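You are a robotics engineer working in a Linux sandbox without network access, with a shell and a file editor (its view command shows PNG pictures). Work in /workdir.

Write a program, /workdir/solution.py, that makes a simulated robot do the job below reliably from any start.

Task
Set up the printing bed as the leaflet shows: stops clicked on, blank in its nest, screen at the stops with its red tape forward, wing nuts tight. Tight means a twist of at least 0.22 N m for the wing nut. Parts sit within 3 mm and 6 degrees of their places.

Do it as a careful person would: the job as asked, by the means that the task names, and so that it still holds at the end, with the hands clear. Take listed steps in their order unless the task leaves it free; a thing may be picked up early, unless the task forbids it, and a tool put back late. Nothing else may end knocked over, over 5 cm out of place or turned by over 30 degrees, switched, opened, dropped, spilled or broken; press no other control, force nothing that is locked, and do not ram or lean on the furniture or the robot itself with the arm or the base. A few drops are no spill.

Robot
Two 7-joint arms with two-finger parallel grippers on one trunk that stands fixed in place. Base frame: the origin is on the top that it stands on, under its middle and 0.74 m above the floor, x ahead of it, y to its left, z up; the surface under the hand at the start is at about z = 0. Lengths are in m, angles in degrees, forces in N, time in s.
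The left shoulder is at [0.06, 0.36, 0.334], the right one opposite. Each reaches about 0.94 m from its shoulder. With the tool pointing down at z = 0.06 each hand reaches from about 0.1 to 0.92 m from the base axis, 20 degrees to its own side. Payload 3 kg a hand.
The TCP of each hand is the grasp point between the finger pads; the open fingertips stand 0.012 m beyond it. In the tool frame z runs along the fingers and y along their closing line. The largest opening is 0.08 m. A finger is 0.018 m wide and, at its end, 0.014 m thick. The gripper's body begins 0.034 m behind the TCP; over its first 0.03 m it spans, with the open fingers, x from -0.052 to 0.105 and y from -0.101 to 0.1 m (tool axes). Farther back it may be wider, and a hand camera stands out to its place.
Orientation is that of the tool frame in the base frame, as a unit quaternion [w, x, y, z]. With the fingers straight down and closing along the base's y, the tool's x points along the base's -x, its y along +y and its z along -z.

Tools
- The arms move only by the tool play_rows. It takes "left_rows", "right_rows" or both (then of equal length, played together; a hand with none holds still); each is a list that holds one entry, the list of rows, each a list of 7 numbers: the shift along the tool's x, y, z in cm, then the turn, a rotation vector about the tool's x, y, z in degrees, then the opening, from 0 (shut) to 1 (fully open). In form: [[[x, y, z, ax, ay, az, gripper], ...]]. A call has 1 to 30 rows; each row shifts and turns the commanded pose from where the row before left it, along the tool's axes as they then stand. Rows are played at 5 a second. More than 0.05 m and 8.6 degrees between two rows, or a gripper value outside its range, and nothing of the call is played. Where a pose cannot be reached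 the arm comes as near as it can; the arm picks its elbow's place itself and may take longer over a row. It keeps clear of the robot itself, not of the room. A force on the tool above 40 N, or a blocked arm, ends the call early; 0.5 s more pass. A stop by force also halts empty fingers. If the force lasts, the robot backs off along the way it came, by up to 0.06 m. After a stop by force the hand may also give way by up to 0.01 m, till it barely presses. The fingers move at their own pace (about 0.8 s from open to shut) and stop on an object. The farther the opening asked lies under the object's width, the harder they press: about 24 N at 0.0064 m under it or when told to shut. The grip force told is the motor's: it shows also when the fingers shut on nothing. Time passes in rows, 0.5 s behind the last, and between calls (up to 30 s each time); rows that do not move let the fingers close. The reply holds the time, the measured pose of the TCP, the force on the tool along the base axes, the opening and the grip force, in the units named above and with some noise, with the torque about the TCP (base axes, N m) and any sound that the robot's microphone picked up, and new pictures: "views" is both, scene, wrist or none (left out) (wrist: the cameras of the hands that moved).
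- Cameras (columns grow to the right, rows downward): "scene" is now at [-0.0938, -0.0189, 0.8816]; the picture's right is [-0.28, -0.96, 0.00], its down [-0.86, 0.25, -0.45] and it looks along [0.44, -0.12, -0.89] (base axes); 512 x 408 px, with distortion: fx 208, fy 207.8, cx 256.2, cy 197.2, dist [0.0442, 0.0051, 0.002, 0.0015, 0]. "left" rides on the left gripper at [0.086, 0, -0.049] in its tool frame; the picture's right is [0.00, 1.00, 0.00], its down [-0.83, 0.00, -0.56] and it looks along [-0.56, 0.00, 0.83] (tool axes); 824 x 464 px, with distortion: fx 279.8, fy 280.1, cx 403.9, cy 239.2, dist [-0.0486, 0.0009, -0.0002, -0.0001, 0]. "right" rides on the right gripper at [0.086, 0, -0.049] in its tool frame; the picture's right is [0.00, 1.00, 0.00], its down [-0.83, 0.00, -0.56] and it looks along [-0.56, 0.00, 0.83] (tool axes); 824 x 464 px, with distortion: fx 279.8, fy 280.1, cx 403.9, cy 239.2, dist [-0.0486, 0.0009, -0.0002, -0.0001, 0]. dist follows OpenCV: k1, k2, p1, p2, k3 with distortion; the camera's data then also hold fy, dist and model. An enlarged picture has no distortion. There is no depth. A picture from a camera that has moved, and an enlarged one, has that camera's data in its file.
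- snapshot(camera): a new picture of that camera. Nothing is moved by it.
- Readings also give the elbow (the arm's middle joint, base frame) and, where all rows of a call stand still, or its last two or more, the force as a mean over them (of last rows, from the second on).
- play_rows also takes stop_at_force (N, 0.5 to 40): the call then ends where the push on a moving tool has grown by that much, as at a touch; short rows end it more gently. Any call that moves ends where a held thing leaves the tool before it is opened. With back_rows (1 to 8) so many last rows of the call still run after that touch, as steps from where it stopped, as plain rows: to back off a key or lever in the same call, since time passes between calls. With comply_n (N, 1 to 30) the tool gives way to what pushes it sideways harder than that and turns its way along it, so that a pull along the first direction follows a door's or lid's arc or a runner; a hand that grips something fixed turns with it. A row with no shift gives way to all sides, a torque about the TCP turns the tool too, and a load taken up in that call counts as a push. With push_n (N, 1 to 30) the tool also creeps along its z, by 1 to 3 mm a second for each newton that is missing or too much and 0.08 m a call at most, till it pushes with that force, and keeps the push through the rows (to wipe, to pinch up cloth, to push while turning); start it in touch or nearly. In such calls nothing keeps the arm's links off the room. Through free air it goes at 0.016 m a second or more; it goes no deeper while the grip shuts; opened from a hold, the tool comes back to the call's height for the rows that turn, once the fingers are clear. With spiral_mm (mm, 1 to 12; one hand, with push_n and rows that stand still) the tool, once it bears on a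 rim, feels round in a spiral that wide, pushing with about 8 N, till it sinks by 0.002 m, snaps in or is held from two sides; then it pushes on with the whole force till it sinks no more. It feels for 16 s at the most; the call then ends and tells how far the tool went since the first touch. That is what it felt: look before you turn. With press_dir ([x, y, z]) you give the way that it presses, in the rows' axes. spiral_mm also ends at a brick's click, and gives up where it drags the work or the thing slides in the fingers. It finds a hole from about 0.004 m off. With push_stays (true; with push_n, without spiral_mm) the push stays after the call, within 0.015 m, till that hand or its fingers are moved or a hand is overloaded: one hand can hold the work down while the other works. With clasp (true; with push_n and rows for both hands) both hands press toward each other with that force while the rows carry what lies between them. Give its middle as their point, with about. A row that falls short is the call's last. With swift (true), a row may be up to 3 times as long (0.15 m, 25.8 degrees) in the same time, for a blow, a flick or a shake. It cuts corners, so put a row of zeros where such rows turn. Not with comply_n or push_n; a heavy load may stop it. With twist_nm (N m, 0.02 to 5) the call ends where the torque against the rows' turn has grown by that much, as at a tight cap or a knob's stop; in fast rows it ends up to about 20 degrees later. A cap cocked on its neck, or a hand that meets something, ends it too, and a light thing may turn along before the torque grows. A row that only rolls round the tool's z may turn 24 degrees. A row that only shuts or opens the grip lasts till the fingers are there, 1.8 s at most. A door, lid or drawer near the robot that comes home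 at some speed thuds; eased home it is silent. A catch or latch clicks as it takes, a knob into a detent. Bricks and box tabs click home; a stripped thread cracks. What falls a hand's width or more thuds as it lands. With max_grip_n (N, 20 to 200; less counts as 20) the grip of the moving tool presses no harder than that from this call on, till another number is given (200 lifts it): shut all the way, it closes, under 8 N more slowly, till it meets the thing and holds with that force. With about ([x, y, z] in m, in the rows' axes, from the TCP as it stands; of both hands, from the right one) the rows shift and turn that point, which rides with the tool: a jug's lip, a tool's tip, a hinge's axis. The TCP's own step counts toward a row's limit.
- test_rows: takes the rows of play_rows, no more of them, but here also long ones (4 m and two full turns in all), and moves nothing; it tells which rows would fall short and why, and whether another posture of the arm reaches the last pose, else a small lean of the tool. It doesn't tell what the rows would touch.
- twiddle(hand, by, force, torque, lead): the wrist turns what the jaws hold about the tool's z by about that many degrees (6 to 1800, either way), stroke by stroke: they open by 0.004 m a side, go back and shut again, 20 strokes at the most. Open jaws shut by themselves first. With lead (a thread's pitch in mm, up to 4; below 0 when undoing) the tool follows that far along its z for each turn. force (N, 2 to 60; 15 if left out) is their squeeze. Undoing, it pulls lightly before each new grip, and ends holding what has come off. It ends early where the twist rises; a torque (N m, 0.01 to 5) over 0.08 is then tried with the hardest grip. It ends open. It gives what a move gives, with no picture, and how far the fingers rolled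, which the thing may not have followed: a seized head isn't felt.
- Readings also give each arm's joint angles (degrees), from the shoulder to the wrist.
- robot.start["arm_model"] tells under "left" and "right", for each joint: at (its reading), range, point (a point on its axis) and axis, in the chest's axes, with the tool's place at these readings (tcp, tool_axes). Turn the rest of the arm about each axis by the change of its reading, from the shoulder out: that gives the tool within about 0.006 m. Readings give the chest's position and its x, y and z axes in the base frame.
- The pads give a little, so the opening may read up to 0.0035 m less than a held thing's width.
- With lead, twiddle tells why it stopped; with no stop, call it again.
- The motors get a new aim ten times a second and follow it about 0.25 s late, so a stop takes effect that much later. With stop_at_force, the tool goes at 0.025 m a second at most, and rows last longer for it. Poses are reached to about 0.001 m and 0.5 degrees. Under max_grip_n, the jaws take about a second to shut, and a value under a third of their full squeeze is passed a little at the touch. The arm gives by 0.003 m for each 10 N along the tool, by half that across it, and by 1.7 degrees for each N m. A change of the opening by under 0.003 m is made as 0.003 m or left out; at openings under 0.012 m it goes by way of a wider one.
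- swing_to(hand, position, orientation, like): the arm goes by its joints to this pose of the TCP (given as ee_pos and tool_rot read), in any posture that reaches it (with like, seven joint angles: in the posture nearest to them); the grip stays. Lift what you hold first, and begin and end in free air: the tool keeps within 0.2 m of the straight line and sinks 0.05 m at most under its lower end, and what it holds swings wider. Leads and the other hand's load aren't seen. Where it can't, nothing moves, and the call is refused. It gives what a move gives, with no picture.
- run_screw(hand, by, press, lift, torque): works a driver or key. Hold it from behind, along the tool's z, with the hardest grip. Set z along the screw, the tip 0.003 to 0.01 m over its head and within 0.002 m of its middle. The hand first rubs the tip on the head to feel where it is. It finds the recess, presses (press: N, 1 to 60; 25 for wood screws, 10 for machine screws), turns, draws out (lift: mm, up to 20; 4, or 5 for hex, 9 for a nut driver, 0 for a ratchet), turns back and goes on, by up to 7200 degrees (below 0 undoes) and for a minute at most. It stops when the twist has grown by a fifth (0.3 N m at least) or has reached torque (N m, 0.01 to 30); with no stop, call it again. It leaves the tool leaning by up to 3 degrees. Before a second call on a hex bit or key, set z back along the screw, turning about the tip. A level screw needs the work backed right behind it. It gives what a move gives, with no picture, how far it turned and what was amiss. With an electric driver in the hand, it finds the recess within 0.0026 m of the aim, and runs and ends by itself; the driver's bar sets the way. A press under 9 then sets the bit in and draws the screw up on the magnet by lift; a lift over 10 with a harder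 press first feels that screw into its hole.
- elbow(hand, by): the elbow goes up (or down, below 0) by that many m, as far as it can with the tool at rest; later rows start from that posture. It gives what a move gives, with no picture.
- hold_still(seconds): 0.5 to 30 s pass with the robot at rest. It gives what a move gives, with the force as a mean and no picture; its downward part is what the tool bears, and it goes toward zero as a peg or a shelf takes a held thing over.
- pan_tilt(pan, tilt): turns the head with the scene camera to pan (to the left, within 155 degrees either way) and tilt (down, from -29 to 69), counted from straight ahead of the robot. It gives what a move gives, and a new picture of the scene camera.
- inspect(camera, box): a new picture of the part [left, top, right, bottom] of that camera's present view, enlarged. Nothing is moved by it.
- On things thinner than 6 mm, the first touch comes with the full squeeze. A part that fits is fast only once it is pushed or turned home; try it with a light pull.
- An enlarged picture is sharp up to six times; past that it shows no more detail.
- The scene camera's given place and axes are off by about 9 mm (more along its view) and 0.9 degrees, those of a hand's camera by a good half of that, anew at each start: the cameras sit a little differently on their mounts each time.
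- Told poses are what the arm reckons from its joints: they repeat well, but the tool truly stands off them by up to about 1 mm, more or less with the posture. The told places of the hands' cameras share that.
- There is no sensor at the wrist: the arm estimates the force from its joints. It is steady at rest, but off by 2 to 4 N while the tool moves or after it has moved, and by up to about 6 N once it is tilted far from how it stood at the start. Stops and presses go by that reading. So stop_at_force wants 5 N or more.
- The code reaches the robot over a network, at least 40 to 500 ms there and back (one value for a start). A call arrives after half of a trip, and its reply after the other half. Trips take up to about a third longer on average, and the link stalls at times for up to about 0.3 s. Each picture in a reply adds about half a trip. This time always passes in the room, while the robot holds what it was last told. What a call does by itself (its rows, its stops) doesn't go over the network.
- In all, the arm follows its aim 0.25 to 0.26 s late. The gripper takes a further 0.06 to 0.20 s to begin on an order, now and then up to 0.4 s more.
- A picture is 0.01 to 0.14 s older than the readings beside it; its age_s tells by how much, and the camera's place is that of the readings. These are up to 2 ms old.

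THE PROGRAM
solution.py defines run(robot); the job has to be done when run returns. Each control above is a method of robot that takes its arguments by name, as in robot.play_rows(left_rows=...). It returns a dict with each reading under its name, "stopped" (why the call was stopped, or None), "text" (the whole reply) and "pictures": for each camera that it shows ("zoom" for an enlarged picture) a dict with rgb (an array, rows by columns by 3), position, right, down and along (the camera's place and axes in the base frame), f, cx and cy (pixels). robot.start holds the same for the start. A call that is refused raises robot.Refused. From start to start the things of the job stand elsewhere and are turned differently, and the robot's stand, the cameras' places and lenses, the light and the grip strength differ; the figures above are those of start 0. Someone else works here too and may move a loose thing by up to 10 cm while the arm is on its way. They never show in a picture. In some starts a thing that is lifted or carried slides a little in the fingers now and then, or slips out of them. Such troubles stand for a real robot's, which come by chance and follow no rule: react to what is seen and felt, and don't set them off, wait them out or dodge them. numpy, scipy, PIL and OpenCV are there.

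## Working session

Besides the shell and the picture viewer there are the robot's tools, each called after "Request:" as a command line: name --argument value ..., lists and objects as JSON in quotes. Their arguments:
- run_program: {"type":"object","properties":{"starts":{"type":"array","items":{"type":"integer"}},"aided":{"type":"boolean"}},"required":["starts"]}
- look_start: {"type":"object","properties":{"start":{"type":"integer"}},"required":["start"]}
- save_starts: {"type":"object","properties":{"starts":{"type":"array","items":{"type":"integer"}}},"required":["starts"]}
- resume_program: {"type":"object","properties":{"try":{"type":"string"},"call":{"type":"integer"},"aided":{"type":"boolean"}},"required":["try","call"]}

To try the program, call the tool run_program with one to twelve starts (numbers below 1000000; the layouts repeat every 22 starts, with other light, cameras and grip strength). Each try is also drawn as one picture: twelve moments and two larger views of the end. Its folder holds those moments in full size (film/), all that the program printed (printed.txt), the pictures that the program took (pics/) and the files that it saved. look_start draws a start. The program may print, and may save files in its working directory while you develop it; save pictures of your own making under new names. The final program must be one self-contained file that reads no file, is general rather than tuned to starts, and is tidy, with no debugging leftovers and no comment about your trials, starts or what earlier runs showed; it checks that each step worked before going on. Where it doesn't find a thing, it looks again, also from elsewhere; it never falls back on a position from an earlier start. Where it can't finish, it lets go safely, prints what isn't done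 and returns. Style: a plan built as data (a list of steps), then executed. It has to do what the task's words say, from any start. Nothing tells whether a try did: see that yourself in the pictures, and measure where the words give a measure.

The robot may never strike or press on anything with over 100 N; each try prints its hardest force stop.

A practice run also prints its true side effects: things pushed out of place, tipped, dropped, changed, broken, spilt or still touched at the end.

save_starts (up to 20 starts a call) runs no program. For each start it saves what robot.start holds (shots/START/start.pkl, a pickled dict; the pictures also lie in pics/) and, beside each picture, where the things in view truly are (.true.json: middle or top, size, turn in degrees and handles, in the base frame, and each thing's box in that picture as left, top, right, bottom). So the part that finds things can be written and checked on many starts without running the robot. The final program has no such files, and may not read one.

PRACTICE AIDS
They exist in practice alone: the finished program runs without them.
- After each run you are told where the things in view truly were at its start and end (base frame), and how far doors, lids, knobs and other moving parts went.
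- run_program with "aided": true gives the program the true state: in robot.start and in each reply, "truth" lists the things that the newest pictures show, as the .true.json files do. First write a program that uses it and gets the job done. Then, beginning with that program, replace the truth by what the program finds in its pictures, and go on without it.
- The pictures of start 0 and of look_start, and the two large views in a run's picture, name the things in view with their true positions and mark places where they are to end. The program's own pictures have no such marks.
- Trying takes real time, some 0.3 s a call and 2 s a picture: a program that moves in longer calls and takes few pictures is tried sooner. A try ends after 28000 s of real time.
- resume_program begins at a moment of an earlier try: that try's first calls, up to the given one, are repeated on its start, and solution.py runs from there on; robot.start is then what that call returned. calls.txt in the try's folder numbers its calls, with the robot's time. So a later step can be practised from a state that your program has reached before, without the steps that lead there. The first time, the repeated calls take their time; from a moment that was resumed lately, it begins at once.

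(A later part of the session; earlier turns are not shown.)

```bash
cd /workdir && cat src/50_plan.py src/60_crew.py
```

```text
# ---------------------------------------------------------------- choosing postures

MAST = np.array([[-0.005, 0, z] for z in np.arange(0.02, 0.9, 0.06)])
PILLARS = np.array([[0.06, 0.36, 0.098], [0.06, -0.36, 0.098], [-0.005, 0, 0.038]])  # x, y, radius kept clear


class Room:
    """All that the hands and arms have to keep clear of: the bench, boxes round known bodies, and the rest."""

    def __init__(self, bodies, land=None):
        self.land = land
        backs, halves = [inverse(shift(z=-0.5))], [[3, 3, 0.5]]
        for shape, pose in bodies + ([(land.walls, np.eye(4))] if land else []):
            for solid in shape.solids:
                low, high = solid.corners.min(0), solid.corners.max(0)
                backs.append(inverse(pose @ shift(*(low + high) / 2)))
                halves.append((high - low) / 2)
        self.backs, self.halves = np.array(backs), np.array(halves)

    def gaps(self, points):
        """Each point's distance from the nearest thing."""
        low, high = points.reshape(-1, 3).min(0), points.reshape(-1, 3).max(0)
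        near = self.to_boxes((low + high) / 2, slice(None)) < np.linalg.norm(high - low) / 2 + 0.15
        near[0] = True
        gaps = self.to_boxes(points, near).min(-1)
        return np.minimum(gaps, self.land.gaps(points)) if self.land else gaps

    def to_boxes(self, points, chosen):
        backs = self.backs[chosen]
        local = points @ backs[:, :3, :3].reshape(-1, 3).T + backs[:, :3, 3].ravel()
        beyond = np.abs(local.reshape(*points.shape[:-1], -1, 3)) - self.halves[chosen]
        return np.linalg.norm(np.maximum(beyond, 0), axis=-1) + np.minimum(beyond.max(-1), 0)


def skin(solids, spacing):
    """Points on the faces of these solids' bounding boxes."""
    points = []
    for solid in solids:
        low, high = solid.corners.min(0), solid.corners.max(0)
        grid = np.array(list(itertools.product(*(np.linspace(a, b, int((b - a) / spacing) + 2)
                                                 for a, b in zip(low, high)))))
        points.append(grid[(np.isclose(grid, low) | np.isclose(grid, high)).any(1)])
    return np.vstack(points)


@functools.lru_cache(maxsize=None)
def hand_skin(opening):
    solids = hand_shape(opening).solids
    return skin(solids[:4], 6 * MM), skin(solids[4:], 14 * MM)


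def crowding(gaps, least, fade):
    """A cost that grows as the gaps close, and is endless under the least one."""
    return np.where(gaps < least, np.inf, np.exp(-np.maximum(gaps - least, 0) / fade))


def carried(poses, points):
    return points @ poses[:, :3, :3].transpose(0, 2, 1) + poses[:, None, :3, 3]


def hand_cost(room, pose, opening):
    """How near the hand comes to things and the robot; the fingertips may all but touch what they stand over."""
    fingers, body = (moved(pose, points) for points in hand_skin(opening))
    to_pillars = np.linalg.norm(np.vstack([fingers, body])[:, None, :2] - PILLARS[:, :2], axis=2) - PILLARS[:, 2]
    fingers[:, 2] = np.maximum(fingers[:, 2] + 0.5 * MM, fingers[:, 2].min() + 0.8 * MM)
    return float(2 * crowding(room.gaps(fingers).min(), 0.3 * MM, 3 * MM)
                 + 3 * crowding(room.gaps(body).min(), 3 * MM, 8 * MM)
                 + 5 * crowding(to_pillars.min(), -4 * MM, 6 * MM))


def arm_cost(arm, other, room, joints):
    """How near these postures come to the room, the robot itself and the joints' ends."""
    centres, radii = arm.chain.balls(joints)
    tool = arm.chain.forward(joints)[0]
    hand = carried(tool, np.array([[0, -75, -65], [0, 0, -65], [0, 75, -65], [90, 0, -68], [0, 0, -5]]) * MM)
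    parts, sizes = np.concatenate([centres[:, 7:], hand], 1), np.r_[radii[7:], 0.04, 0.045, 0.04, 0.03, 0.025]
    far_centres, far_radii = other.chain.balls(other.home_joints[None])
    fixed = np.vstack([far_centres[0], MAST, moved(other.home, [0, 0, -0.05])])
    fixed_sizes = np.r_[far_radii, np.full(len(MAST), 0.045), 0.11]
    to_robot = np.linalg.norm(parts[:, :, None] - fixed, axis=3) - sizes[:, None] - fixed_sizes
    to_self = np.linalg.norm(parts[:, 8:, None] - centres[:, None, :9], axis=3) - sizes[8:, None] - radii[:9]
    to_room = room.gaps(centres[:, 7:]) - radii[7:] - 0.01
    nearest = np.c_[to_robot.min((1, 2)), to_self.min((1, 2)), to_room.min(1)]
    return arm.chain.strain(joints) + 3 * crowding(nearest, 0, 0.015).sum(1)


def postures(arm, other, room, paths):
    """For each path of poses, the cost of the best way to follow it and the posture to begin in."""
    seeds = arm.chain.seeds(paths[:, -1])
    count = seeds.shape[1]
    goals = np.repeat(paths, count, 0)
    joints, fine = arm.chain.solve(goals[:, -1], seeds.reshape(-1, 7), 25, pull=0.02)
    cost = np.where(fine, 0.0, np.inf)
    for k in reversed(range(paths.shape[1])):
        live = np.flatnonzero(np.isfinite(cost))
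        if len(live):
            joints[live], fine = arm.chain.solve(goals[live, k], joints[live], 6)
            here = np.where(fine, arm_cost(arm, other, room, joints[live]), np.inf)
            cost[live] = np.maximum(cost[live], here)
    cost = (cost + 0.05 * np.abs(joints - arm.joints).max(1)).reshape(-1, count)
    return cost.min(1), joints.reshape(-1, count, 7)[np.arange(len(paths)), cost.argmin(1)]


def swing_is_clear(arm, other, room, start, end, load):
    """Whether the arm, the hand and the load's points stay clear while the joints go from start to end."""
    joints = np.linspace(start, end, 22)[1:-1]
    points = carried(arm.chain.forward(joints)[0], np.vstack([hand_skin(0.08)[1][::7], [0, 0, 0.012], *load]))
    return np.isfinite(arm_cost(arm, other, room, joints)).all() and room.gaps(points).min() > 0.02


# ---------------------------------------------------------------- moving about and keeping track

def hover(pose, height=0.14):
    """Above a pose, and a little back along the fingers if these lean."""
    back = Z - 0.5 * pose[:3, 2]
    return shift(*back / back[2] * height) @ pose


def approach(pose, gap=0.04):
    """The way to a pose from free air."""
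    return [hover(raised(pose, gap), 0.1), raised(pose, gap), pose]


def around(point, radius):
    return point[0] - radius, point[0] + radius, point[1] - radius, point[1] + radius


class Bench:
    """The two arms and what is known of the bench."""

    SURE, CERTAIN = 0.4, 0.55

    def __init__(self, robot):
        self.arms = [Arm(robot, "left"), Arm(robot, "right")]
        self.skilled = []
        self.bed, self.built, self.land = None, BED, None
        self.loose, self.mounted, self.fixed = [], [], []
        self.overviews, self.met, self.shunned = [], [], []

    def other(self, arm):
        return self.arms[arm is self.arms[0]]

    def bodies(self, but=None):
        bed = [] if self.bed is None else [(self.built, self.bed)]
        return bed + self.fixed + [(thing.kind.shape, thing.pose) for thing in self.loose if thing is not but]

    def room(self, but=None):
        return Room(self.bodies(but), self.land)

    def rate(self, arm, paths, openings, but=None):
        """The cost of each path, which begins in free air, and the posture to begin it in."""
        room, paths = self.room(but), np.array(paths)
        cost = np.array([max(hand_cost(room, pose, opening) for pose in path[min(1, len(path) - 1):])
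                         for path, opening in zip(paths, np.broadcast_to(openings, len(paths)))])
        joints, live = np.zeros((len(paths), 7)), np.isfinite(cost)
        if live.any():
            strain, joints[live] = postures(arm, self.other(arm), room, paths[live])
            cost[live] += strain
        failures = np.array([sum(hand is arm and np.all(np.less(apart(pose, path[-1]), (0.02, 12)))
                                 for hand, pose in self.shunned) for path in paths])
        return cost + np.where(failures > 2, np.inf, 4 * failures), joints

    def rise(self, arm):
        """Straight up out of the work, then on into free air."""
        missing = 0.17 - arm.aim[2, 3]
        if missing > 0.02:
            first = raised(arm.aim, min(0.04, missing / 2))
            arm.play(arm.line(arm.aim, first, 0.02) + arm.line(first, hover(first, 0.17 - first[2, 3])))

    def park(self, arm):
        if apart(arm.aim, arm.home)[0] > 0.01:
            self.rise(arm)
            if not arm.swing(arm.home, arm.home_joints):
                arm.move(raised(arm.aim, max(0, 0.4 - arm.aim[2, 3])))
                arm.move(shift(*(arm.home - arm.aim)[:3, 3]) @ arm.aim)
                arm.aim = arm.pose
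                if not arm.swing(arm.home, arm.home_joints) and arm.pose[2, 3] < 0.45:
                    raise Trouble(f"the {arm.name} arm finds no way up")

    def travel(self, arm, pose, joints, load=()):
        """To a pose in free air, by way of the arm's high resting place if the straight way is not clear."""
        other = self.other(arm)
        self.park(other)
        self.rise(arm)
        if not (swing_is_clear(arm, other, self.room(), arm.joints, joints, load) and arm.swing(pose, joints)):
            self.park(arm)
            if not arm.swing(pose, joints):
                raise Trouble(f"the {arm.name} arm finds no way there")

    def come_over(self, arm, path, joints, load=()):
        """To the beginning of a path, making sure that the rest of it is in reach."""
        self.shunned.append((arm, path[-1]))
        self.travel(arm, path[0], joints, load)
        if not arm.reaches(path[1:]):
            raise Trouble(f"the {arm.name} hand would fall short")
        self.shunned.pop()

    def visit(self, arms, poses):
        """Takes whichever arm suits best to the pose that suits it best; returns that arm or None."""
        rated = [(cost, joints, arm, pose) for arm in arms
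                 for cost, joints, pose in zip(*self.rate(arm, [[pose] for pose in poses], 0.08), poses)]
        cost, joints, arm, pose = min(rated, key=lambda entry: entry[0])
        try:
            if np.isfinite(cost):
                self.travel(arm, pose, joints)
                arm.rest()
                return arm
        except Trouble:
            pass
        return None

    # ---- the bed

    def spot_bed(self, view, area):
        for _, point, yaw in sightings(view, BEDS, area, 0.3)[:3]:
            guess = flat(point[0], point[1], yaw) @ at(0, -12, 0)
            fit = Fit([view], self.built, guess, reaches=(16, 12, 8, 5, 3, 2))
            if fit.quality > 0.35:
                self.bed = fit.pose
                return True
        return False

    def find_bed(self):
        area = (0.05, 0.75, -1.0, 1.0)
        for arm in self.arms:
            self.park(arm)
        if any(self.spot_bed(arm.look(), area) for arm in self.arms):
            return
        for y in (0, 0.45, -0.45):
            arm = self.visit(self.arms, [tool_at((0.36, y, 0.45), 0, 20)])
            if arm and self.spot_bed(arm.look(), area):
                return
        raise Trouble("the bed is not to be seen")

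    def learn_camera(self, arm):
        """Looks at the bed from several sides, to learn how the camera truly sits on this hand."""
        views, mounts = [], []
        for yaw, pitch, distance in ((0, 34, 0.27), (-70, -8, 0.24), (0, -8, 0.22), (70, -8, 0.24), (170, 20, 0.22)):
            poses = []
            for swerve in (0, -25, 25):
                tool = tool_at((0, 0, 0), yaw + swerve, pitch)
                camera = tool @ arm.mount
                poses.append(shift(*moved(self.bed, [0, 0.012, 0.03]) - distance * camera[:3, 2] - camera[:3, 3]) @ tool)
            if self.visit([arm], [raised(pose, max(0, 0.17 - pose[2, 3])) for pose in poses]):
                views.append(arm.look())
                mounts.append(step_of(inverse(arm.pose @ arm.mount) @ views[-1].told))
        if len(views) >= 2:
            bed, fix, quality = calibrate(views, self.bed, 1.5 * MM if self.skilled else 20 * MM)
            if quality > 0.45:
                arm.mount, arm.fix = arm.mount @ nudge(np.mean(mounts, 0)), fix
                self.bed = flat(*bed[:2, 3], yaw_of(bed))
                self.skilled.append(arm)

    def refit_bed(self, views, others=()):
        """The bed's pose as these views show it; it is loose, and may have shifted."""
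        others, spread = [*others, *self.bodies()[1:]], np.array([0.01, 0.01, 0.001, 0.004, 0.004, 0.1])
        fit = max((Fit(views, self.built, self.bed, spread, reaches, others=others)
                   for reaches in ((4, 2.5, 1.2, 0.7), (10, 6, 4, 2.5, 1.2, 0.7))), key=lambda fit: fit.quality)
        if fit.quality < 0.3:
            return None
        self.bed = flat(*fit.pose[:2, 3], yaw_of(fit.pose))
        return fit.pose

    # ---- the loose parts

    def supports(self, view, kind, point, yaw):
        """Frames on the known surfaces that the line of sight through the point may meet."""
        room, eye, frames = Room(self.bodies()), view.pose[:3, 3], []
        for level in np.array([0, BLOCK, PLATE, PLATE + 5, PADS + 1, RAIL + 0.5]) * MM:
            x, y, _ = eye + (point - eye) * (eye[2] - level - kind.patch[2] * MM) / (eye[2] - point[2])
            under, over = room.gaps(np.array([[x, y, level - 1 * MM], [x, y, level + 2 * MM]]))
            if under < 0.6 * MM and over > 0 or kind is BLANKS and level == BLOCK * MM:
                frames.append(flat(x, y, yaw, level))
        return frames

    def close_look(self, arm, thing):
        size = np.hypot(*thing.kind.patch[:2]) * MM + 12 * MM
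        return arm.look_at(moved(thing.frame, circle(0, 0, 0, size / MM, 8) * MM).tolist() + thing.corners.tolist())

    def spares(self, kind):
        return [thing for thing in self.loose if thing.kind is kind]

    def places(self, kind):
        """Where the known parts of this kind are, loose or on the bed."""
        return ([thing.pose for thing in self.spares(kind)]
                + [self.bed @ seat for other, seat in self.mounted if other is kind])

    def is_known(self, kind, frame):
        return any(np.linalg.norm((pose - frame)[:2, 3]) < 15 * MM for pose in self.places(kind))

    def scan(self, arm, kinds, area, least):
        """Adds the parts of these kinds that the arm's camera shows in the area."""
        view = arm.look()
        for kind in kinds:
            for _, point, yaw in sightings(view, kind, area, least, self.bodies()[least < 0.4:])[:6]:
                frames = self.supports(view, kind, point, yaw)
                if len(self.places(kind)) == kind.number or not frames or self.is_known(kind, frames[0]):
                    continue
                close = self.close_look(arm, Thing(kind, kind.lies[0], frames[0]))
                thing = recognise(close, kind, frames, self.bodies())
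                if thing.quality > self.SURE and not self.is_known(kind, thing.frame):
                    self.loose.append(thing)
                    self.met.append((kind.shape, thing.pose))
        return view

    def lookouts(self, wide):
        """Poses that overlook the bench round the bed."""
        middle = self.bed[1, 3]
        stands = [(0.35, middle + side, 0.38, 0) for side in (0.28, 0, -0.3)]
        if wide:
            stands += [(0.3, middle + side, 0.3, yaw) for side, yaw in ((0.2, 180), (-0.25, 180), (-0.5, 0), (0.42, 0))]
        return [[tool_at(stand[:3], stand[3] + swerve, 22) for swerve in (0, -20, 20)] for stand in stands]

    def search_area(self):
        return 0.0, 0.72, self.bed[1, 3] - 0.66, self.bed[1, 3] + 0.62

    def survey(self):
        self.find_bed()
        for arm in sorted(self.arms, key=lambda arm: abs(arm.home[1, 3] - self.bed[1, 3])):
            self.learn_camera(arm)
        if not self.skilled:
            raise Trouble("neither camera shows the bed well")
        self.met.append((BED, self.bed))
        for poses in self.lookouts(wide=False):
            arm = self.visit(self.skilled, poses)
            if arm:
                self.overviews.append(self.scan(arm, PARTS, self.search_area(), 0.5))
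        self.land = Land(self.overviews, self.met)

    def seek(self, kind, near):
        """Looks for a part of this kind, first round the given point, ever less choosy about its colour."""
        known = len(self.spares(kind))
        for least, wide in ((0.5, False), (0.2, True), (0.07, True)):
            for poses in sorted(self.lookouts(wide), key=lambda poses: abs(poses[0][1, 3] - near[1])):
                arm = self.visit(self.skilled, poses)
                if arm:
                    self.scan(arm, [kind], self.search_area(), least)
                if len(self.spares(kind)) > known:
                    self.land = Land(self.overviews, self.met)
                    return True
        return False
```

```bash
cd /workdir && cat src/70_hands.py
```

```text
# ---------------------------------------------------------------- picking up and putting down

class Way(NamedTuple):
    cost: float
    arm: Arm
    thing: Thing
    grasp: Grasp
    joints: np.ndarray


class Load:
    """A part in a hand; `pose` is its pose in the tool's frame."""

    def __init__(self, arm, thing, grasp):
        self.arm, self.kind, self.lie, self.grasp = arm, thing.kind, thing.lie, grasp
        self.pose = inverse(arm.pose) @ thing.pose
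        self.use, self.setbacks = grasp.use, 0

    @property
    def corners(self):
        return moved(self.pose, self.kind.shape.corners)

    @property
    def tilt(self):
        """How far it has turned in the pads, about their closing line, in degrees."""
        meant = inverse(self.grasp.tool) @ self.lie.pose
        return float(np.degrees(step_of(self.pose @ inverse(meant))[4]))


def way_in(step, bed, yaw, held):
    """The tool's poses that lead a held part into its seat."""
    return [shift(*bed[:3, :3] @ offset * MM) @ bed @ step.seat @ turn(Z, yaw) @ inverse(held) for offset in step.way_in]


class Hands(Bench):
    """Takes the loose parts up, and sets them down where and as they can be taken better."""

    IN_HAND = np.array([0.003, 0.0003, 0.003, 0.02, 0.1, 0.02])

    def __init__(self, robot):
        super().__init__(robot)
        self.load, self.detours = None, 0

    def seatings(self, arm, step, helds):
        """For each pose in the hand and each turn of the seat: the cost, the first posture and the path."""
        paths = []
        for held, yaw in itertools.product(helds, step.turns):
            poses = way_in(step, self.bed, yaw, held)
            paths.append([hover(poses[0], 0.1), poses[0], raised(poses[-1], 1 * MM)])
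        paths = np.array(paths)
        _, first, which = np.unique(paths.round(3).reshape(len(paths), -1) + 0.0, True, True, axis=0)
        cost, joints = self.rate(arm, paths[first], step.release * MM)
        shape = len(helds), len(step.turns)
        return cost[which].reshape(shape), joints[which].reshape(*shape, 7), paths.reshape(*shape, 3, 4, 4)

    def handicaps(self, step):
        """For each arm and grasp, what seating the part costs beyond the cheapest way."""
        lie = step.kind.lies[0]
        grasps = [grasp for grasp in lie.grasps if grasp.use == "fit"]
        helds = [inverse(grasp.tool) @ lie.pose for grasp in grasps]
        costs = {(arm, id(grasp)): cost for arm in self.skilled
                 for grasp, cost in zip(grasps, self.seatings(arm, step, helds)[0].min(1))}
        least = min(costs.values())
        if not np.isfinite(least):
            raise GiveUp(f"no hand reaches the place of the {step.name}")
        return {key: cost - least for key, cost in costs.items()}

    def ways(self, things, handicaps, uses=("fit", "right", "shunt"), but=None):
        """Every way to take one of the things up, with what it costs to bring it to its seat."""
        ways, onward = [], {"right": 2.0, "shunt": 6.0 + 4 * self.detours}
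        pairs = [(thing, grasp) for thing in things for grasp in thing.lie.grasps if grasp.use in uses]
        for arm in self.skilled:
            cost, joints = self.rate(arm, [approach(thing.frame @ grasp.tool) for thing, grasp in pairs],
                                     [grasp.gape for _, grasp in pairs], but)
            cost += [grasp.cost + (onward.get(grasp.use) or handicaps[arm, id(grasp)]) for _, grasp in pairs]
            ways += [Way(c, arm, *pair, j) for c, pair, j in zip(cost, pairs, joints)]
        return ways

    def fetch(self, step):
        if not self.spares(step.kind) and not self.seek(step.kind, self.bed[:3, 3]):
            raise GiveUp(f"no {step.kind.name} is to be seen")
        handicaps = self.handicaps(step)
        ways = [way for thing in self.spares(step.kind) for way in self.ways([thing], handicaps, but=thing)]
        way = min(ways, key=lambda way: way.cost)
        if not np.isfinite(way.cost):
            self.loose.remove(way.thing)
            raise Trouble(f"no hand can take the {step.kind.name} where it lies")
        self.take(way.arm, way.thing, way.grasp, way.joints)

    def locate(self, arm, thing, closely):
        """The thing as it lies now; if that is not as it was, the plan is off."""
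        kind, others = thing.kind, self.bodies(thing)
        view = self.close_look(arm, thing)
        found = settle([view], thing, (3, 2, 1.2, 0.7), others)
        for frames in ([thing.frame], [at(x, y, 0) @ thing.frame for x in (-4, 4) for y in (-4, 4)]):
            if found.quality < self.CERTAIN or not closely and len(frames) == 1:
                rival = recognise(view, kind, frames, others)
                found = rival if rival.quality > found.quality + 0.05 else oriented([view], found, others)
        self.loose.remove(thing)
        if found.quality < self.SURE:
            self.rise(arm)
            self.scan(arm, [kind], around(thing.frame[:3, 3], 0.16), 0.4)
            raise Trouble(f"the {kind.name} is not where it was")
        self.loose.append(found)
        distance, angle = apart(thing.frame, found.frame)
        if found.lie is not thing.lie or distance > 8 * MM or angle > 12:
            raise Trouble(f"the {kind.name} lies otherwise than it seemed")
        return found

    def take(self, arm, thing, grasp, joints):
        self.come_over(arm, approach(thing.frame @ grasp.tool), joints)
        arm.grip(grasp.gape)
        thing = self.locate(arm, thing, closely=False)
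        self.shunned.append((arm, thing.frame @ grasp.tool))
        arm.reach(raised(thing.frame @ grasp.tool, 0.04), 0.03)
        thing = self.locate(arm, thing, closely=True)
        goal = thing.frame @ grasp.tool
        arm.creep(raised(goal, 0.02))
        arm.creep(goal, stop_at_force=12)
        if apart(arm.pose, goal)[0] > 2.5 * MM:
            raise Trouble(f"the fingers met something on the way to the {thing.kind.name}")
        load = Load(arm, thing, grasp)
        arm.grip(0)
        least = 8 * MM if grasp.use == "shunt" else grasp.width - 4 * MM
        if not least < arm.width < grasp.width + 2.5 * MM:
            arm.grip(grasp.gape)
            raise Trouble(f"the fingers did not close on the {thing.kind.name} as they should")
        if thing.frame[2, 3] > (PLATE - 2) * MM and not arm.ease(raised(arm.aim, 0.026)):
            arm.let_go(grasp.gape)
            raise Trouble(f"the {thing.kind.name} is caught on the bed")
        self.shunned.pop()
        self.loose.remove(thing)
        self.load = load
        if abs(thing.frame[2, 3] - BLOCK * MM) < 1 * MM:
            self.fixed.append((WOOD, thing.frame))
        self.rise(arm)
        self.mind_load()

    def mind_load(self, view=None):
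        """Sees how the part sits in the fingers; it may have slid in them or out of them."""
        load = self.load
        arm, shape = load.arm, load.kind.shape
        if arm.width < 2 * MM:
            self.load = None
            self.rise(arm)
            self.scan(arm, [load.kind], around(arm.pose[:3, 3], 0.2), 0.4)
            raise Trouble(f"the {load.kind.name} has slipped out of the fingers")
        view = view or arm.look_at(moved(arm.pose @ load.pose, shape.corners * 1.3))

        def fitted(start, reaches):
            return Fit([view], shape, view.tool @ start, self.IN_HAND, reaches, view.tool, self.bodies())

        fit = fitted(load.pose, (3, 2, 1.2, 0.6, 0.4))
        if fit.quality < 0.5 or apart(fit.pose, view.tool @ load.pose)[0] > 2 * MM:
            starts = [at(x, 0, z) @ turn(Y, tilt) @ load.pose for x in (-5, 0, 5) for z in (0, 6) for tilt in (-15, 0, 15)]
            start = max((fitted(start, (4, 2.5, 1.2)) for start in starts), key=lambda fit: fit.quality)
            fit = max(fit, fitted(inverse(view.tool) @ start.pose, (1.2, 0.6, 0.4)), key=lambda fit: fit.quality)
        if fit.quality > 0.3:
            load.pose = inverse(view.tool) @ fit.pose
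        if load.use == "fit" and (fit.quality < 0.3 or abs(load.tilt) > 12):
            load.use = "shunt"
            raise Trouble(f"the {load.kind.name} sits badly in the fingers")
        return fit.pose

    def free_spots(self, arm, radius):
        """Bare places on the bench, handy for this arm and apart from one another."""
        points = ground((0.1, 0.66, self.bed[1, 3] - 0.6, self.bed[1, 3] + 0.6), 0.01, 4 * MM)
        space = 0.01 * ndimage.distance_transform_edt(np.pad(self.room().gaps(points) > 3.5 * MM, 1))[1:-1, 1:-1]
        spread = np.linalg.norm(points[..., :2] - arm.chain.points[0, :2], axis=2)
        to_bed = np.linalg.norm(points - self.bed[:3, 3], axis=2)
        merit = 3 * np.minimum(space - radius, 0.09) - np.abs(spread - 0.42) - 0.3 * to_bed
        merit[(space < radius + 0.025) | (points[..., 0] < 0.2) | (spread < 0.24)] = -np.inf
        spots = []
        while np.isfinite(merit.max()) and len(spots) < 7:
            spots.append(points[np.unravel_index(merit.argmax(), merit.shape)] * [1, 1, 0])
            merit[np.linalg.norm(points - spots[-1], axis=2) < 0.07] = -np.inf
        return spots

    def landing(self, spot, yaw):
        """The tool's pose that sets the load down on the spot, and the thing that then rests there."""
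        load = self.load
        lie = load.kind.lies[0] if load.use == "right" else load.lie
        tool = tool_at((0, 0, 0), yaw, np.clip(load.grasp.pitch - load.tilt, -30, 45))
        part = tool @ load.pose
        lowest = min(moved(tool, load.corners)[:, 2].min(), moved(tool, hand_skin(0.0)[0])[:, 2].min() - 0.8 * MM)
        middle = moved(part, load.kind.shape.corners.mean(0))
        tool = shift(*spot[:2] - middle[:2], 0.2 * MM - lowest) @ tool
        frame = tool @ load.pose @ inverse(lie.pose)
        return tool, Thing(load.kind, lie, flat(*frame[:2, 3], yaw_of(frame)))

    def put_down(self, step):
        """Sets the load down, upright if it was taken for that, where it can best be taken again."""
        load = self.load
        arm, gape = load.arm, load.grasp.gape
        radius = np.hypot(*load.kind.patch[:2]) * MM
        choices = [(spot, yaw) for spot in self.free_spots(arm, radius) for yaw in ROUND]
        if not choices:
            raise Trouble("there is no room on the bench")
        tools, things = zip(*(self.landing(*choice) for choice in choices))
        cost, joints = self.rate(arm, [approach(tool) for tool in tools], gape)
        best = np.argsort(cost)[:24]
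        ways = self.ways([things[k] for k in best], self.handicaps(step), ("fit", "right"))
        onward = [min([20] + [way.cost for way in ways if way.thing is things[k]]) for k in best]
        chosen = best[np.argmin(cost[best] + onward)]
        if not np.isfinite(cost[chosen]):
            raise Trouble("no bare place is in reach")
        self.come_over(arm, approach(tools[chosen]), joints[chosen], load.corners)
        arm.rest()
        self.check_bare(arm, choices[chosen][0], radius + 0.02)
        arm.reach(raised(tools[chosen], 0.025), 0.03)
        self.mind_load()
        tool, thing = self.landing(*choices[chosen])
        arm.creep(raised(tool, 0.008))
        arm.ease(raised(arm.aim, tool[2, 3] - arm.pose[2, 3]))
        arm.let_go(gape)
        self.load, self.detours = None, self.detours + 1
        self.loose.append(thing)
        self.rise(arm)

    def check_bare(self, arm, spot, radius):
        view = arm.look()
        points = ground(around(spot, radius), CELL, 0)
        tone, shown = from_above(view, points, [*self.bodies(), (self.load.kind.shape, view.tool @ self.load.pose)])
        strange = ndimage.binary_opening(shown & (evidence("bench", tone) < 0.1), np.ones((4, 4), bool))
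        if strange.any():
            self.fixed.append((PATCH, shift(*points[strange].mean(0))))
            raise Trouble("something lies on the chosen place")
```

```bash
cd /workdir && cat src/80_job.py src/90_main.py; cat build.sh dbuild.sh
```

```text
# ---------------------------------------------------------------- the job

class Fitter(Hands):
    """Carries the plan's steps out; `seated` is the pose on the bed of a part whose step is yet to be finished."""

    NUT_GRIP = 17 * MM
    TIGHT = 0.42  # N m: what the task asks, and more than the torque reading may be off

    def __init__(self, robot):
        super().__init__(robot)
        self.seated, self.working = None, None

    def sight_bed(self, arm, others=()):
        """Makes sure from above that the bed stands where it stood."""
        before, view = self.bed, arm.look()
        if self.refit_bed([view], others) is None and not self.spot_bed(view, around(before[:3, 3], 0.3)):
            self.find_bed()
            raise Trouble("the bed was out of sight")
        if np.any(np.greater(apart(before, self.bed), (0.012, 6))):
            raise Trouble("the bed has shifted")

    def line_up(self, step, yaw):
        """Brings the load over its seat by sight; returns the way in."""
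        arm, shape = self.load.arm, self.load.kind.shape
        for _ in range(4):
            poses = arm.pose @ self.load.pose, self.bed @ step.seat @ turn(Z, yaw)
            close = arm.look_at(np.vstack([moved(pose, shape.corners * 1.3) for pose in poses]))
            bed = self.refit_bed([close, arm.look()], [(shape, self.mind_load(close))])
            if bed is None:
                raise Trouble("the bed does not show well")
            way = way_in(step, bed, yaw, self.load.pose)
            error = step_of(inverse(arm.pose @ self.load.pose) @ way[0] @ self.load.pose)
            arm.creep(way[0])
            if np.hypot(*error[:2]) < 1.2 * MM and np.linalg.norm(error[3:]) < 0.025:
                break
        return way

    def lower(self, step, way):
        """Leads the load into its seat, by feel where it bears on a rim; returns whether it went in."""
        arm = self.load.arm
        seated = way[-1][2, 3] + (step.slack - step.way_in[-1][2]) * MM
        arm.creep(way[1])
        bias = arm.aim @ inverse(arm.pose)
        all(arm.ease(bias @ goal) for goal in way[2:])
        for _ in range(2):
            if arm.pose[2, 3] > seated:
                arm.feel()
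        return arm.pose[2, 3] < seated

    def place(self, step):
        load = self.load
        arm = load.arm
        cost, joints, paths = (rated[0] for rated in self.seatings(arm, step, [load.pose]))
        chosen = cost.argmin()
        if not np.isfinite(cost[chosen]):
            load.use = "shunt"
            raise Trouble(f"the {load.kind.name} cannot be seated as it is held")
        self.come_over(arm, paths[chosen], joints[chosen], load.corners)
        arm.rest()
        self.sight_bed(arm, [(load.kind.shape, self.mind_load())])
        for _ in range(2):
            arm.reach(raised(way_in(step, self.bed, step.turns[chosen], load.pose)[0], 4 * MM), 0.03)
            way = self.line_up(step, step.turns[chosen])
            arm.heard = ""
            if self.lower(step, way) or not arm.ease(raised(arm.aim, way[0][2, 3] - arm.aim[2, 3])):
                self.seated, self.working = inverse(self.bed) @ arm.pose @ load.pose, arm
                self.load = None
                return arm.let_go(step.release * MM)
        self.shunned.append((arm, paths[chosen, -1]))
        raise Trouble(f"the {load.kind.name} does not go in")

    def click(self, step):
        """Presses a stop home with the shut fingertips."""
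        arm = self.working
        tips = moved(arm.aim, np.array([[-9, 0, 12], [9, 0, 12]]) * MM)
        lowest = tips[tips[:, 2] < tips[:, 2].min() + 2 * MM].mean(0)
        touch = shift(*moved(self.bed @ step.seat, [0, 0, 10 * MM]) - lowest) @ arm.aim
        proud = max(0, (self.seated - step.seat)[2, 3])
        for _ in range(2):
            if "snap" not in arm.heard:
                arm.reach(raised(arm.aim, max(0, touch[2, 3] + proud + 10 * MM - arm.aim[2, 3])), 0.015)
                arm.grip(0)
                arm.creep(raised(touch, proud + 3 * MM))
                idle = arm.force[2]
                while "snap" not in arm.heard and arm.force[2] - idle < 31 and arm.aim[2, 3] > touch[2, 3] - 16 * MM:
                    if arm.move(raised(arm.aim, -2 * MM), 1.1 * MM)["stopped"]:
                        break
                arm.move(raised(touch, proud + 8 * MM), 0.01)
        if "snap" not in arm.heard:
            self.confirm(step)
        self.seated = step.seat

    def sight_nut(self, arm, step):
        """The nut on its stud; it may have lagged behind the fingers."""
        nut = self.bed @ self.seated
        view = arm.look_at(moved(nut, NUT.corners * 1.6))
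        spread, others = np.array([0.003, 0.003, 0.0015, 0, 0, 0.3]), self.bodies()
        fits = [Fit([view], NUT, nut @ turn(Z, lag), spread, (4, 2.5, 1.2, 0.6), others=others) for lag in (0, 20, 40)]
        if max(fit.quality for fit in fits) < self.CERTAIN:
            fits += [Fit([view], NUT, raised(nut, rise * MM) @ turn(Z, lag), spread, (4, 2.5, 1.2, 0.6), others=others)
                     for lag in range(0, 180, 30) for rise in (-3, 0, 3)]
        fit = max(fits, key=lambda fit: fit.quality)
        if fit.quality < 0.3:
            if (self.seated - step.seat)[2, 3] > 5 * MM:
                self.seated = None
            raise Trouble("the wing nut does not show on its stud")
        self.seated = inverse(self.bed) @ fit.pose
        return fit.pose

    def stand_over_nut(self, step):
        """Takes an open hand down round the nut; returns the arm and the yaw where its strokes end."""
        nut, rated = self.bed @ self.seated, []
        paths = [[tool_at(nut[:3, 3] + (self.NUT_GRIP + height) * Z, yaw + back)
                  for height, back in ((0.14, 180), (0, 180), (0, 215), (0, 120), (0, 60), (0, 0))] for yaw in ROUND]
        for arm in self.skilled:
            cost, joints = self.rate(arm, paths, step.release * MM)
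            rated += zip(cost + 0.3 * (arm is not self.working), joints, paths, itertools.repeat(arm))
        cost, joints, path, arm = min(rated, key=lambda entry: entry[0])
        if not np.isfinite(cost):
            raise Trouble("no hand can turn the wing nut")
        self.come_over(arm, path, joints)
        self.working = arm
        arm.grip(step.release * MM)
        self.sight_bed(arm, [(NUT, nut)])
        self.seated = at(*(step.seat - self.seated)[:2, 3] / MM, 0) @ self.seated
        arm.reach(tool_at((self.bed @ self.seated)[:3, 3] + (self.NUT_GRIP + 0.025) * Z, yaw_of(path[1])), 0.03)
        return arm, path[-1]

    def screw_down(self, step):
        """Turns the nut by its hub and wings, half a turn a stroke, till it is down and tight."""
        arm, last = self.stand_over_nut(step)
        for _ in range(30):
            nut = self.sight_nut(arm, step)
            down = (self.seated - step.seat)[2, 3] < 2 * MM
            stroke = (yaw_of(nut) + 90 - yaw_of(last) - 35) % 180 + 35
            arm.creep(tool_at(nut[:3, 3] + self.NUT_GRIP * Z, yaw_of(last) + stroke))
            if not arm.reaches([arm.aim @ turn(Z, stroke / 2), arm.aim @ turn(Z, stroke)]):
                self.shunned.append((arm, last))
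                raise Trouble("the wrist has no room to turn")
            arm.grip(0)
            tight, turned = self.turn_nut(arm, stroke, gently=down)
            arm.grip(step.release * MM)
            self.seated = raised(self.seated, -turned / 360 * MM) @ turn(Z, -turned)
            if tight and down:
                return
            arm.play(arm.roll(stroke - turned - 180))
        raise Trouble("the wing nut does not come tight")

    def turn_nut(self, arm, stroke, gently):
        """Rolls the shut hand; returns whether the nut is tight and how far the hand went."""
        if not 10 * MM < arm.width < 16 * MM:
            return False, 0.0
        start, turned = arm.pose, 0.0
        idle = arm.steady_twist() if gently else arm.twist
        for _ in range(30):
            gently |= bool(arm.play(arm.roll(min(10 if gently else 360, stroke - turned), 1 * MM),
                                    **({} if gently else {"twist_nm": 0.5}))["stopped"])
            turned = (yaw_of(start) - yaw_of(arm.pose) + 45) % 360 - 45
            if arm.twist - idle > self.TIGHT - 0.1 and arm.steady_twist() - idle > self.TIGHT or arm.width > 19 * MM:
                return True, turned
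            if turned > stroke - 5:
                break
        return False, turned

    def confirm(self, step):
        """Checks by sight that the part sits in its seat; if not, it counts as loose again."""
        arm, kind = self.working, step.kind
        arm.move(raised(arm.aim, max(0, step.seat[2, 3] + 0.06 - arm.aim[2, 3])), 0.02)
        seat = min((step.seat @ turn(Z, yaw) for yaw in step.turns), key=lambda seat: apart(seat, self.seated)[1])
        close = arm.look_at(moved(self.bed @ seat, kind.shape.corners * 1.5))
        bed = self.refit_bed([close, arm.look()], [(kind.shape, self.bed @ seat)])
        bed = self.bed if bed is None else bed
        spread = np.array([0.003, 0.003, 0.001, 0.02, 0.02, 0.1 if kind.lies[0].period else 0])
        fit = Fit([close], kind.shape, bed @ seat, spread, (3, 2, 1, 0.6), others=self.bodies())
        distance, angle = apart(fit.pose, bed @ seat)
        if fit.quality < 0.35 or distance > 2.2 * MM or angle > 4:
            frame, self.seated = fit.pose @ inverse(kind.lies[0].pose), None
            self.loose.append(Thing(kind, kind.lies[0], flat(*frame[:2, 3], yaw_of(frame), frame[2, 3])))
            raise Trouble(f"the {kind.name} does not sit right")
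        self.seated = seat

    def carry_out(self, step):
        self.detours = 0
        for _ in range(30):
            try:
                if self.seated is not None:
                    getattr(self, step.finish)(step)
                    self.mounted.append((step.kind, self.seated))
                    self.built, self.seated = self.built.joined(step.kind.shape, self.seated), None
                    return
                if self.load is None:
                    self.fetch(step)
                elif self.load.use == "fit" and self.load.setbacks < 2:
                    self.place(step)
                else:
                    self.put_down(step)
            except Trouble as trouble:
                print(f"{step.name}: {trouble}")
                if self.load:
                    self.load.setbacks += 1
        raise GiveUp(f"too many setbacks with the {step.name}")

    def leave(self):
        """Lets go of any load where the bench bears it, and takes the hands clear."""
        if self.load:
            arm = self.load.arm
            arm.move(raised(arm.aim, -moved(arm.aim, self.load.corners)[:, 2].min()), 0.02, stop_at_force=8)
            arm.let_go(self.load.grasp.gape)
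        for arm in self.arms:
            try:
                self.park(arm)
            except Trouble as trouble:
                print(trouble)


def run(robot):
    fitter, steps = Fitter(robot), list(PLAN)
    try:
        fitter.survey()
        while steps:
            fitter.carry_out(steps[0])
            print(f"done: {steps.pop(0).name}")
    except (GiveUp, Trouble, robot.Refused) as reason:
        print(f"stopping: {reason}")
        print("not done: " + ", ".join(step.name for step in steps))
    fitter.leave()
#!/bin/bash
cd /workdir
if [ -z "$1" ]; then cat src/*.py > solution.py; else cat src/[0-8]*.py "$@" > solution.py; fi
python3 -m py_compile solution.py
#!/bin/bash
cd /workdir; cat src/*.py dev/debug.py dev/trace.py "$@" > solution.py; python3 -m py_compile solution.py
```

```bash
cd /workdir && cat dev/trace.py dev/debug.py; cat /tmp/sub.py /tmp/tr.sh
```

```text
# ---- dev only: tracing
import time as _time
_T = {'t': 0.0, 'truth': [], 'n': 0, 'r0': _time.time()}
def log(*a, **k):
    with open('trace.txt', 'a') as f: print(f"[{_T['t']:6.1f} #{_T['n']}]", *a, **k, file=f)
_print = print
def print(*a, **k):
    if 'file' in k: return _print(*a, **k)
    log('>>', *a)
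    if not str(a[0]).startswith('done'): _print(*a)
def fr(p): return f"({p[0,3]*1000:.1f},{p[1,3]*1000:.1f},{p[2,3]*1000:.1f} y{yaw_of(p):.1f})"
def tls(p): return fr(p)[:-1] + f" p{np.degrees(np.arcsin(np.clip(-p[2,0],-1,1))):.0f})"
def th(t): return f"{t.kind.name}/{[l is t.lie for l in t.kind.lies].index(True)}{fr(t.frame)} q{t.quality:.2f}"
_NAMES = {'stop':'register stop','blank':'sign blank','screen':'printing screen','strap':'clamp strap','wing nut':'wing nut','bed':'printing bed'}
def tru(name=None):
    return [(t['name'][-6:], [round(c*1000) for c in t['centre']], round(t['yaw']), round(t.get('tilt',0))) for t in _T['truth'] if t['name'] == _NAMES.get(name) or name is None and t['name'] in _NAMES.values()]
class Spy:
    def __init__(s, r): s.r = r; s.start = r.start; s.Refused = r.Refused
    def __getattr__(s, k):
        f = getattr(s.r, k)
        def call(**kw):
            _T['n'] += 1
            try: rep = f(**kw)
            except s.r.Refused as e:
                log('REFUSED', k, str(e)[:250]); raise
            _T['t'] = rep.get('time_s', _T['t'])
            if rep.get('truth'): _T['truth'] = true_things(rep)
            if rep.get('stopped'): log('  stopped', k, rep['stopped'][:130])
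            if 'since the first' in rep['text']: log('  ', [l for l in rep['text'].split('\n') if 'since the first' in l][0][:120])
            if k == 'test_rows' and 'short' in rep['text']: log('  test', rep['text'][:250])
            elif k != 'test_rows':
                for l in rep['text'].split('\n'):
                    if l.startswith('heard') or 'short' in l: log('  ', l[:200])
            return rep
        return call
def after(cls, name, fn, before=None):
    orig = getattr(cls, name)
    def w(*a, **k):
        if before: before(*a, **k)
        r = orig(*a, **k); fn(r, *a, **k); return r
    setattr(cls, name, w)
def nop(*a, **k): pass
_fits = []
_fi = Fit.__init__
def _fit_init(s, views, shape, pose, *a, **k):
    _fi(s, views, shape, pose, *a, **k); s.views, s.shape, s.start = views, shape, pose; _fits.append(s); del _fits[:-60]
Fit.__init__ = _fit_init
def lastfit(shape, pose=None):
    c = [f for f in _fits if f.shape is shape and (pose is None or f.pose is pose)]
    return c[-1] if c else None
_lv = [None]
after(Arm, 'view', lambda r, a, p: _lv.__setitem__(0, r))
after(Arm, 'swing', lambda r, a, g, j: log(' swing', a.name, r, tls(g), np.degrees(a.joints).round().astype(int), 'off plan', np.degrees(np.abs(a.joints - j).max()).round()))
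after(Bench, 'find_bed', lambda r, b: log('bed', fr(b.bed)))
after(Bench, 'learn_camera', lambda r, b, a: log('camera', a.name, a in b.skilled, ps(a.fix), fr(b.bed)))
_cal = calibrate
def calibrate(v, b, d):
    r = _cal(v, b, d); log(' calibrate', len(v), round(r[2], 2), ps(r[0])); return r
_rec = recognise
def recognise(view, kind, frames, others=()):
    r = _rec(view, kind, frames, others); log('  recognise', th(r)); show(view, [(kind.shape, r.pose)], f'rec{r.quality*100:.0f}'); return r
def _surveyed(r, b):
    log('survey', *[th(t) for t in b.loose], sep='\n    ')
after(Bench, 'survey', _surveyed)
def _located(r, b, a, t, closely):
    log('  located', th(r), tru(t.kind.name))
    if closely: show(_lv[0], [(r.kind.shape, r.pose)], 'pick')
after(Hands, 'locate', _located)
def _take0(b, a, t, g, j): log('TAKE', a.name, th(t), g.use, 'tool', tls(t.frame @ g.tool))
after(Hands, 'take', nop, _take0)
_ways = Hands.ways
def _w(b, things, *a, **k):
    r = _ways(b, things, *a, **k)
    if k.get('but'): log(' ways', th(things[0]), {f"{x.name[0]}{u}": round(min([w.cost for w in r if w.arm is x and w.grasp.use == u] + [np.inf]), 1) for x in b.skilled for u in ('fit', 'right', 'shunt') if any(w.arm is x and w.grasp.use == u and np.isfinite(w.cost) for w in r)})
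    return r
Hands.ways = _w
after(Arm, 'grip', lambda r, a, o: o == 0 and log('  shut', round(a.width * 1000, 1), tls(a.pose), 'F', a.force))
_ml = Hands.mind_load
def _mind(b, view=None):
    load = b.load; p0 = load.pose
    try: return _ml(b, view)
    finally:
        f = lastfit(load.kind.shape)
        if b.load:
            log('  held', f"q{f.quality:.2f} w{load.arm.width*1000:.1f}", ps(load.pose @ inverse(p0)), f"tilt {load.tilt:.1f}")
            if view is not None or f.quality < 0.5 or apart(load.pose, p0)[0] > 2.5 * MM: show(f.views[0], [(load.kind.shape, f.views[0].tool @ load.pose), (b.built, b.bed)], 'held')
Hands.mind_load = _mind
def _bedfit(r, b, views, *a):
    f = max(_fits[-2:], key=lambda f: f.quality); log('  bed', f"q{f.quality:.2f} n{f.count}", fr(f.pose), ps(inverse(f.start) @ f.pose))
    if r is None: show(views[-1], [(b.built, f.pose)], 'nobed')
after(Bench, 'refit_bed', _bedfit)
after(Fitter, 'place', nop, lambda b, s: log('PLACE', s.name))
after(Hands, 'put_down', lambda r, b, s: log(' put', th(b.loose[-1]), tru(s.kind.name)), lambda b, s: log('PUT DOWN'))
after(Fitter, 'lower', lambda r, b, s, way: log('  lower', r, ps(inverse(way[-1]) @ b.load.arm.pose), 'F', b.load.arm.force, np.degrees(b.load.arm.joints).round().astype(int)))
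after(Arm, 'ease', lambda r, a, g: r or log('  ease blocked', ps(inverse(g) @ a.pose), 'F', a.force))
after(Arm, 'steady_twist', lambda r, a: log('   twist', round(r, 2), round(a.twist, 2), 'w', round(a.width * 1000, 1)))
after(Fitter, 'click', lambda r, b, s: log('  click', b.working.heard))
def _sn(r, b, a, s):
    f = lastfit(NUT, r); n = f.start; log('  nut', f"q{f.quality:.2f}", fr(inverse(b.bed) @ r), np.degrees(a.joints).round().astype(int), [t for t in tru('wing nut') if t[1][2] > 50])
    if f.quality < 0.45: show(f.views[0], [(NUT, r)], 'nut')
after(Fitter, 'sight_nut', _sn)
after(Fitter, 'turn_nut', lambda r, b, a, s, gently: log('  turn', round(s), gently, r[0], round(r[1]), 'w', round(a.width * 1000, 1), 'F', a.force, 'T', a.twist))
_cf = Fitter.confirm
def _confirm(b, s):
    try: return _cf(b, s)
    finally:
        f = lastfit(s.kind.shape)
        if f: log('  confirm', f"q{f.quality:.2f}", ps(inverse(f.start) @ f.pose), tru(s.kind.name)); show(f.views[0], [(s.kind.shape, f.pose)], 'placed')
Fitter.confirm = _confirm
_ti = Trouble.__init__
def _trouble(s, *a):
    _ti(s, *a); log('TROUBLE', *a, tru())
    if _lv[0] is not None: show(_lv[0], [], 'trouble')
Trouble.__init__ = _trouble
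_run = run
def run(robot):
    try: _run(Spy(robot))
    except Exception:
        import traceback; traceback.print_exc(file=__import__('sys').stdout)
    print('END real', round(_time.time() - _T['r0']))


# ---- dev only
import os as _os, pickle as _pickle
np.set_printoptions(precision=2, suppress=True, linewidth=200)
_count = [0]
_names = {id(v): k for k, v in list(globals().items()) if isinstance(v, Shape)}
def _overlay(v, items, gain=1.2):
    im = np.clip(v.rgb * gain, 0, 255).astype(np.uint8)[..., ::-1].copy()
    for k, (shape, pose) in enumerate(items):
        pts, _ = shape.outline(moved(inverse(pose), v.pose[:3, 3]), 5 / v.scale(pose[:3, 3]))
        u = v.project(moved(pose, pts)); u = u[(np.abs(u) < 4000).all(1)]
        for q in u: cv2.circle(im, tuple((q * 16).astype(int).tolist()), 9, [(0, 255, 255), (0, 255, 0), (255, 0, 255)][k % 3], -1, cv2.LINE_AA, 4)
    return im
def show(v, items, name):
    _count[0] += 1
    cv2.imwrite(f"o{_count[0]:03}_{name}.jpg", _overlay(v, items), [cv2.IMWRITE_JPEG_QUALITY, 88])
def ps(pose):
    s = step_of(pose); return f"{s[:3]*1000} {np.degrees(s[3:])}"
def true_things(reply):
    t = reply["truth"]; return t if isinstance(t, list) else t["things"]
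def sub(f,a,b):
    f='/workdir/'+f; s=open(f).read(); assert s.count(a)==1,(f,a,s.count(a))
    open(f,'w').write(s.replace(a,b))
def between(f,a,z,b):
    f='/workdir/'+f; s=open(f).read(); assert s.count(a)==1,(f,a,s.count(a)); i=s.index(a); j=s.index(z,i) if z else len(s)
    open(f,'w').write(s[:i]+b+s[j:])
#!/bin/bash
# usage: tr.sh dir from-pattern nlines
f=/workdir/runs/$1/trace.txt
n=$(grep -n -m1 -- "$2" $f | cut -d: -f1)
sed -n "$n,$((n+$3))p" $f | sed -e 's/np.float64//g' -e "s/\[('ng bed.*\(('ng nut.*\)/\1/" -e "s/, ('[^']*', \[[^]]*\], [-0-9]*, [0-9]*)\]$/&/" | grep -v '>> [a-z ]*: ' | cut -c1-${4:-190}
```

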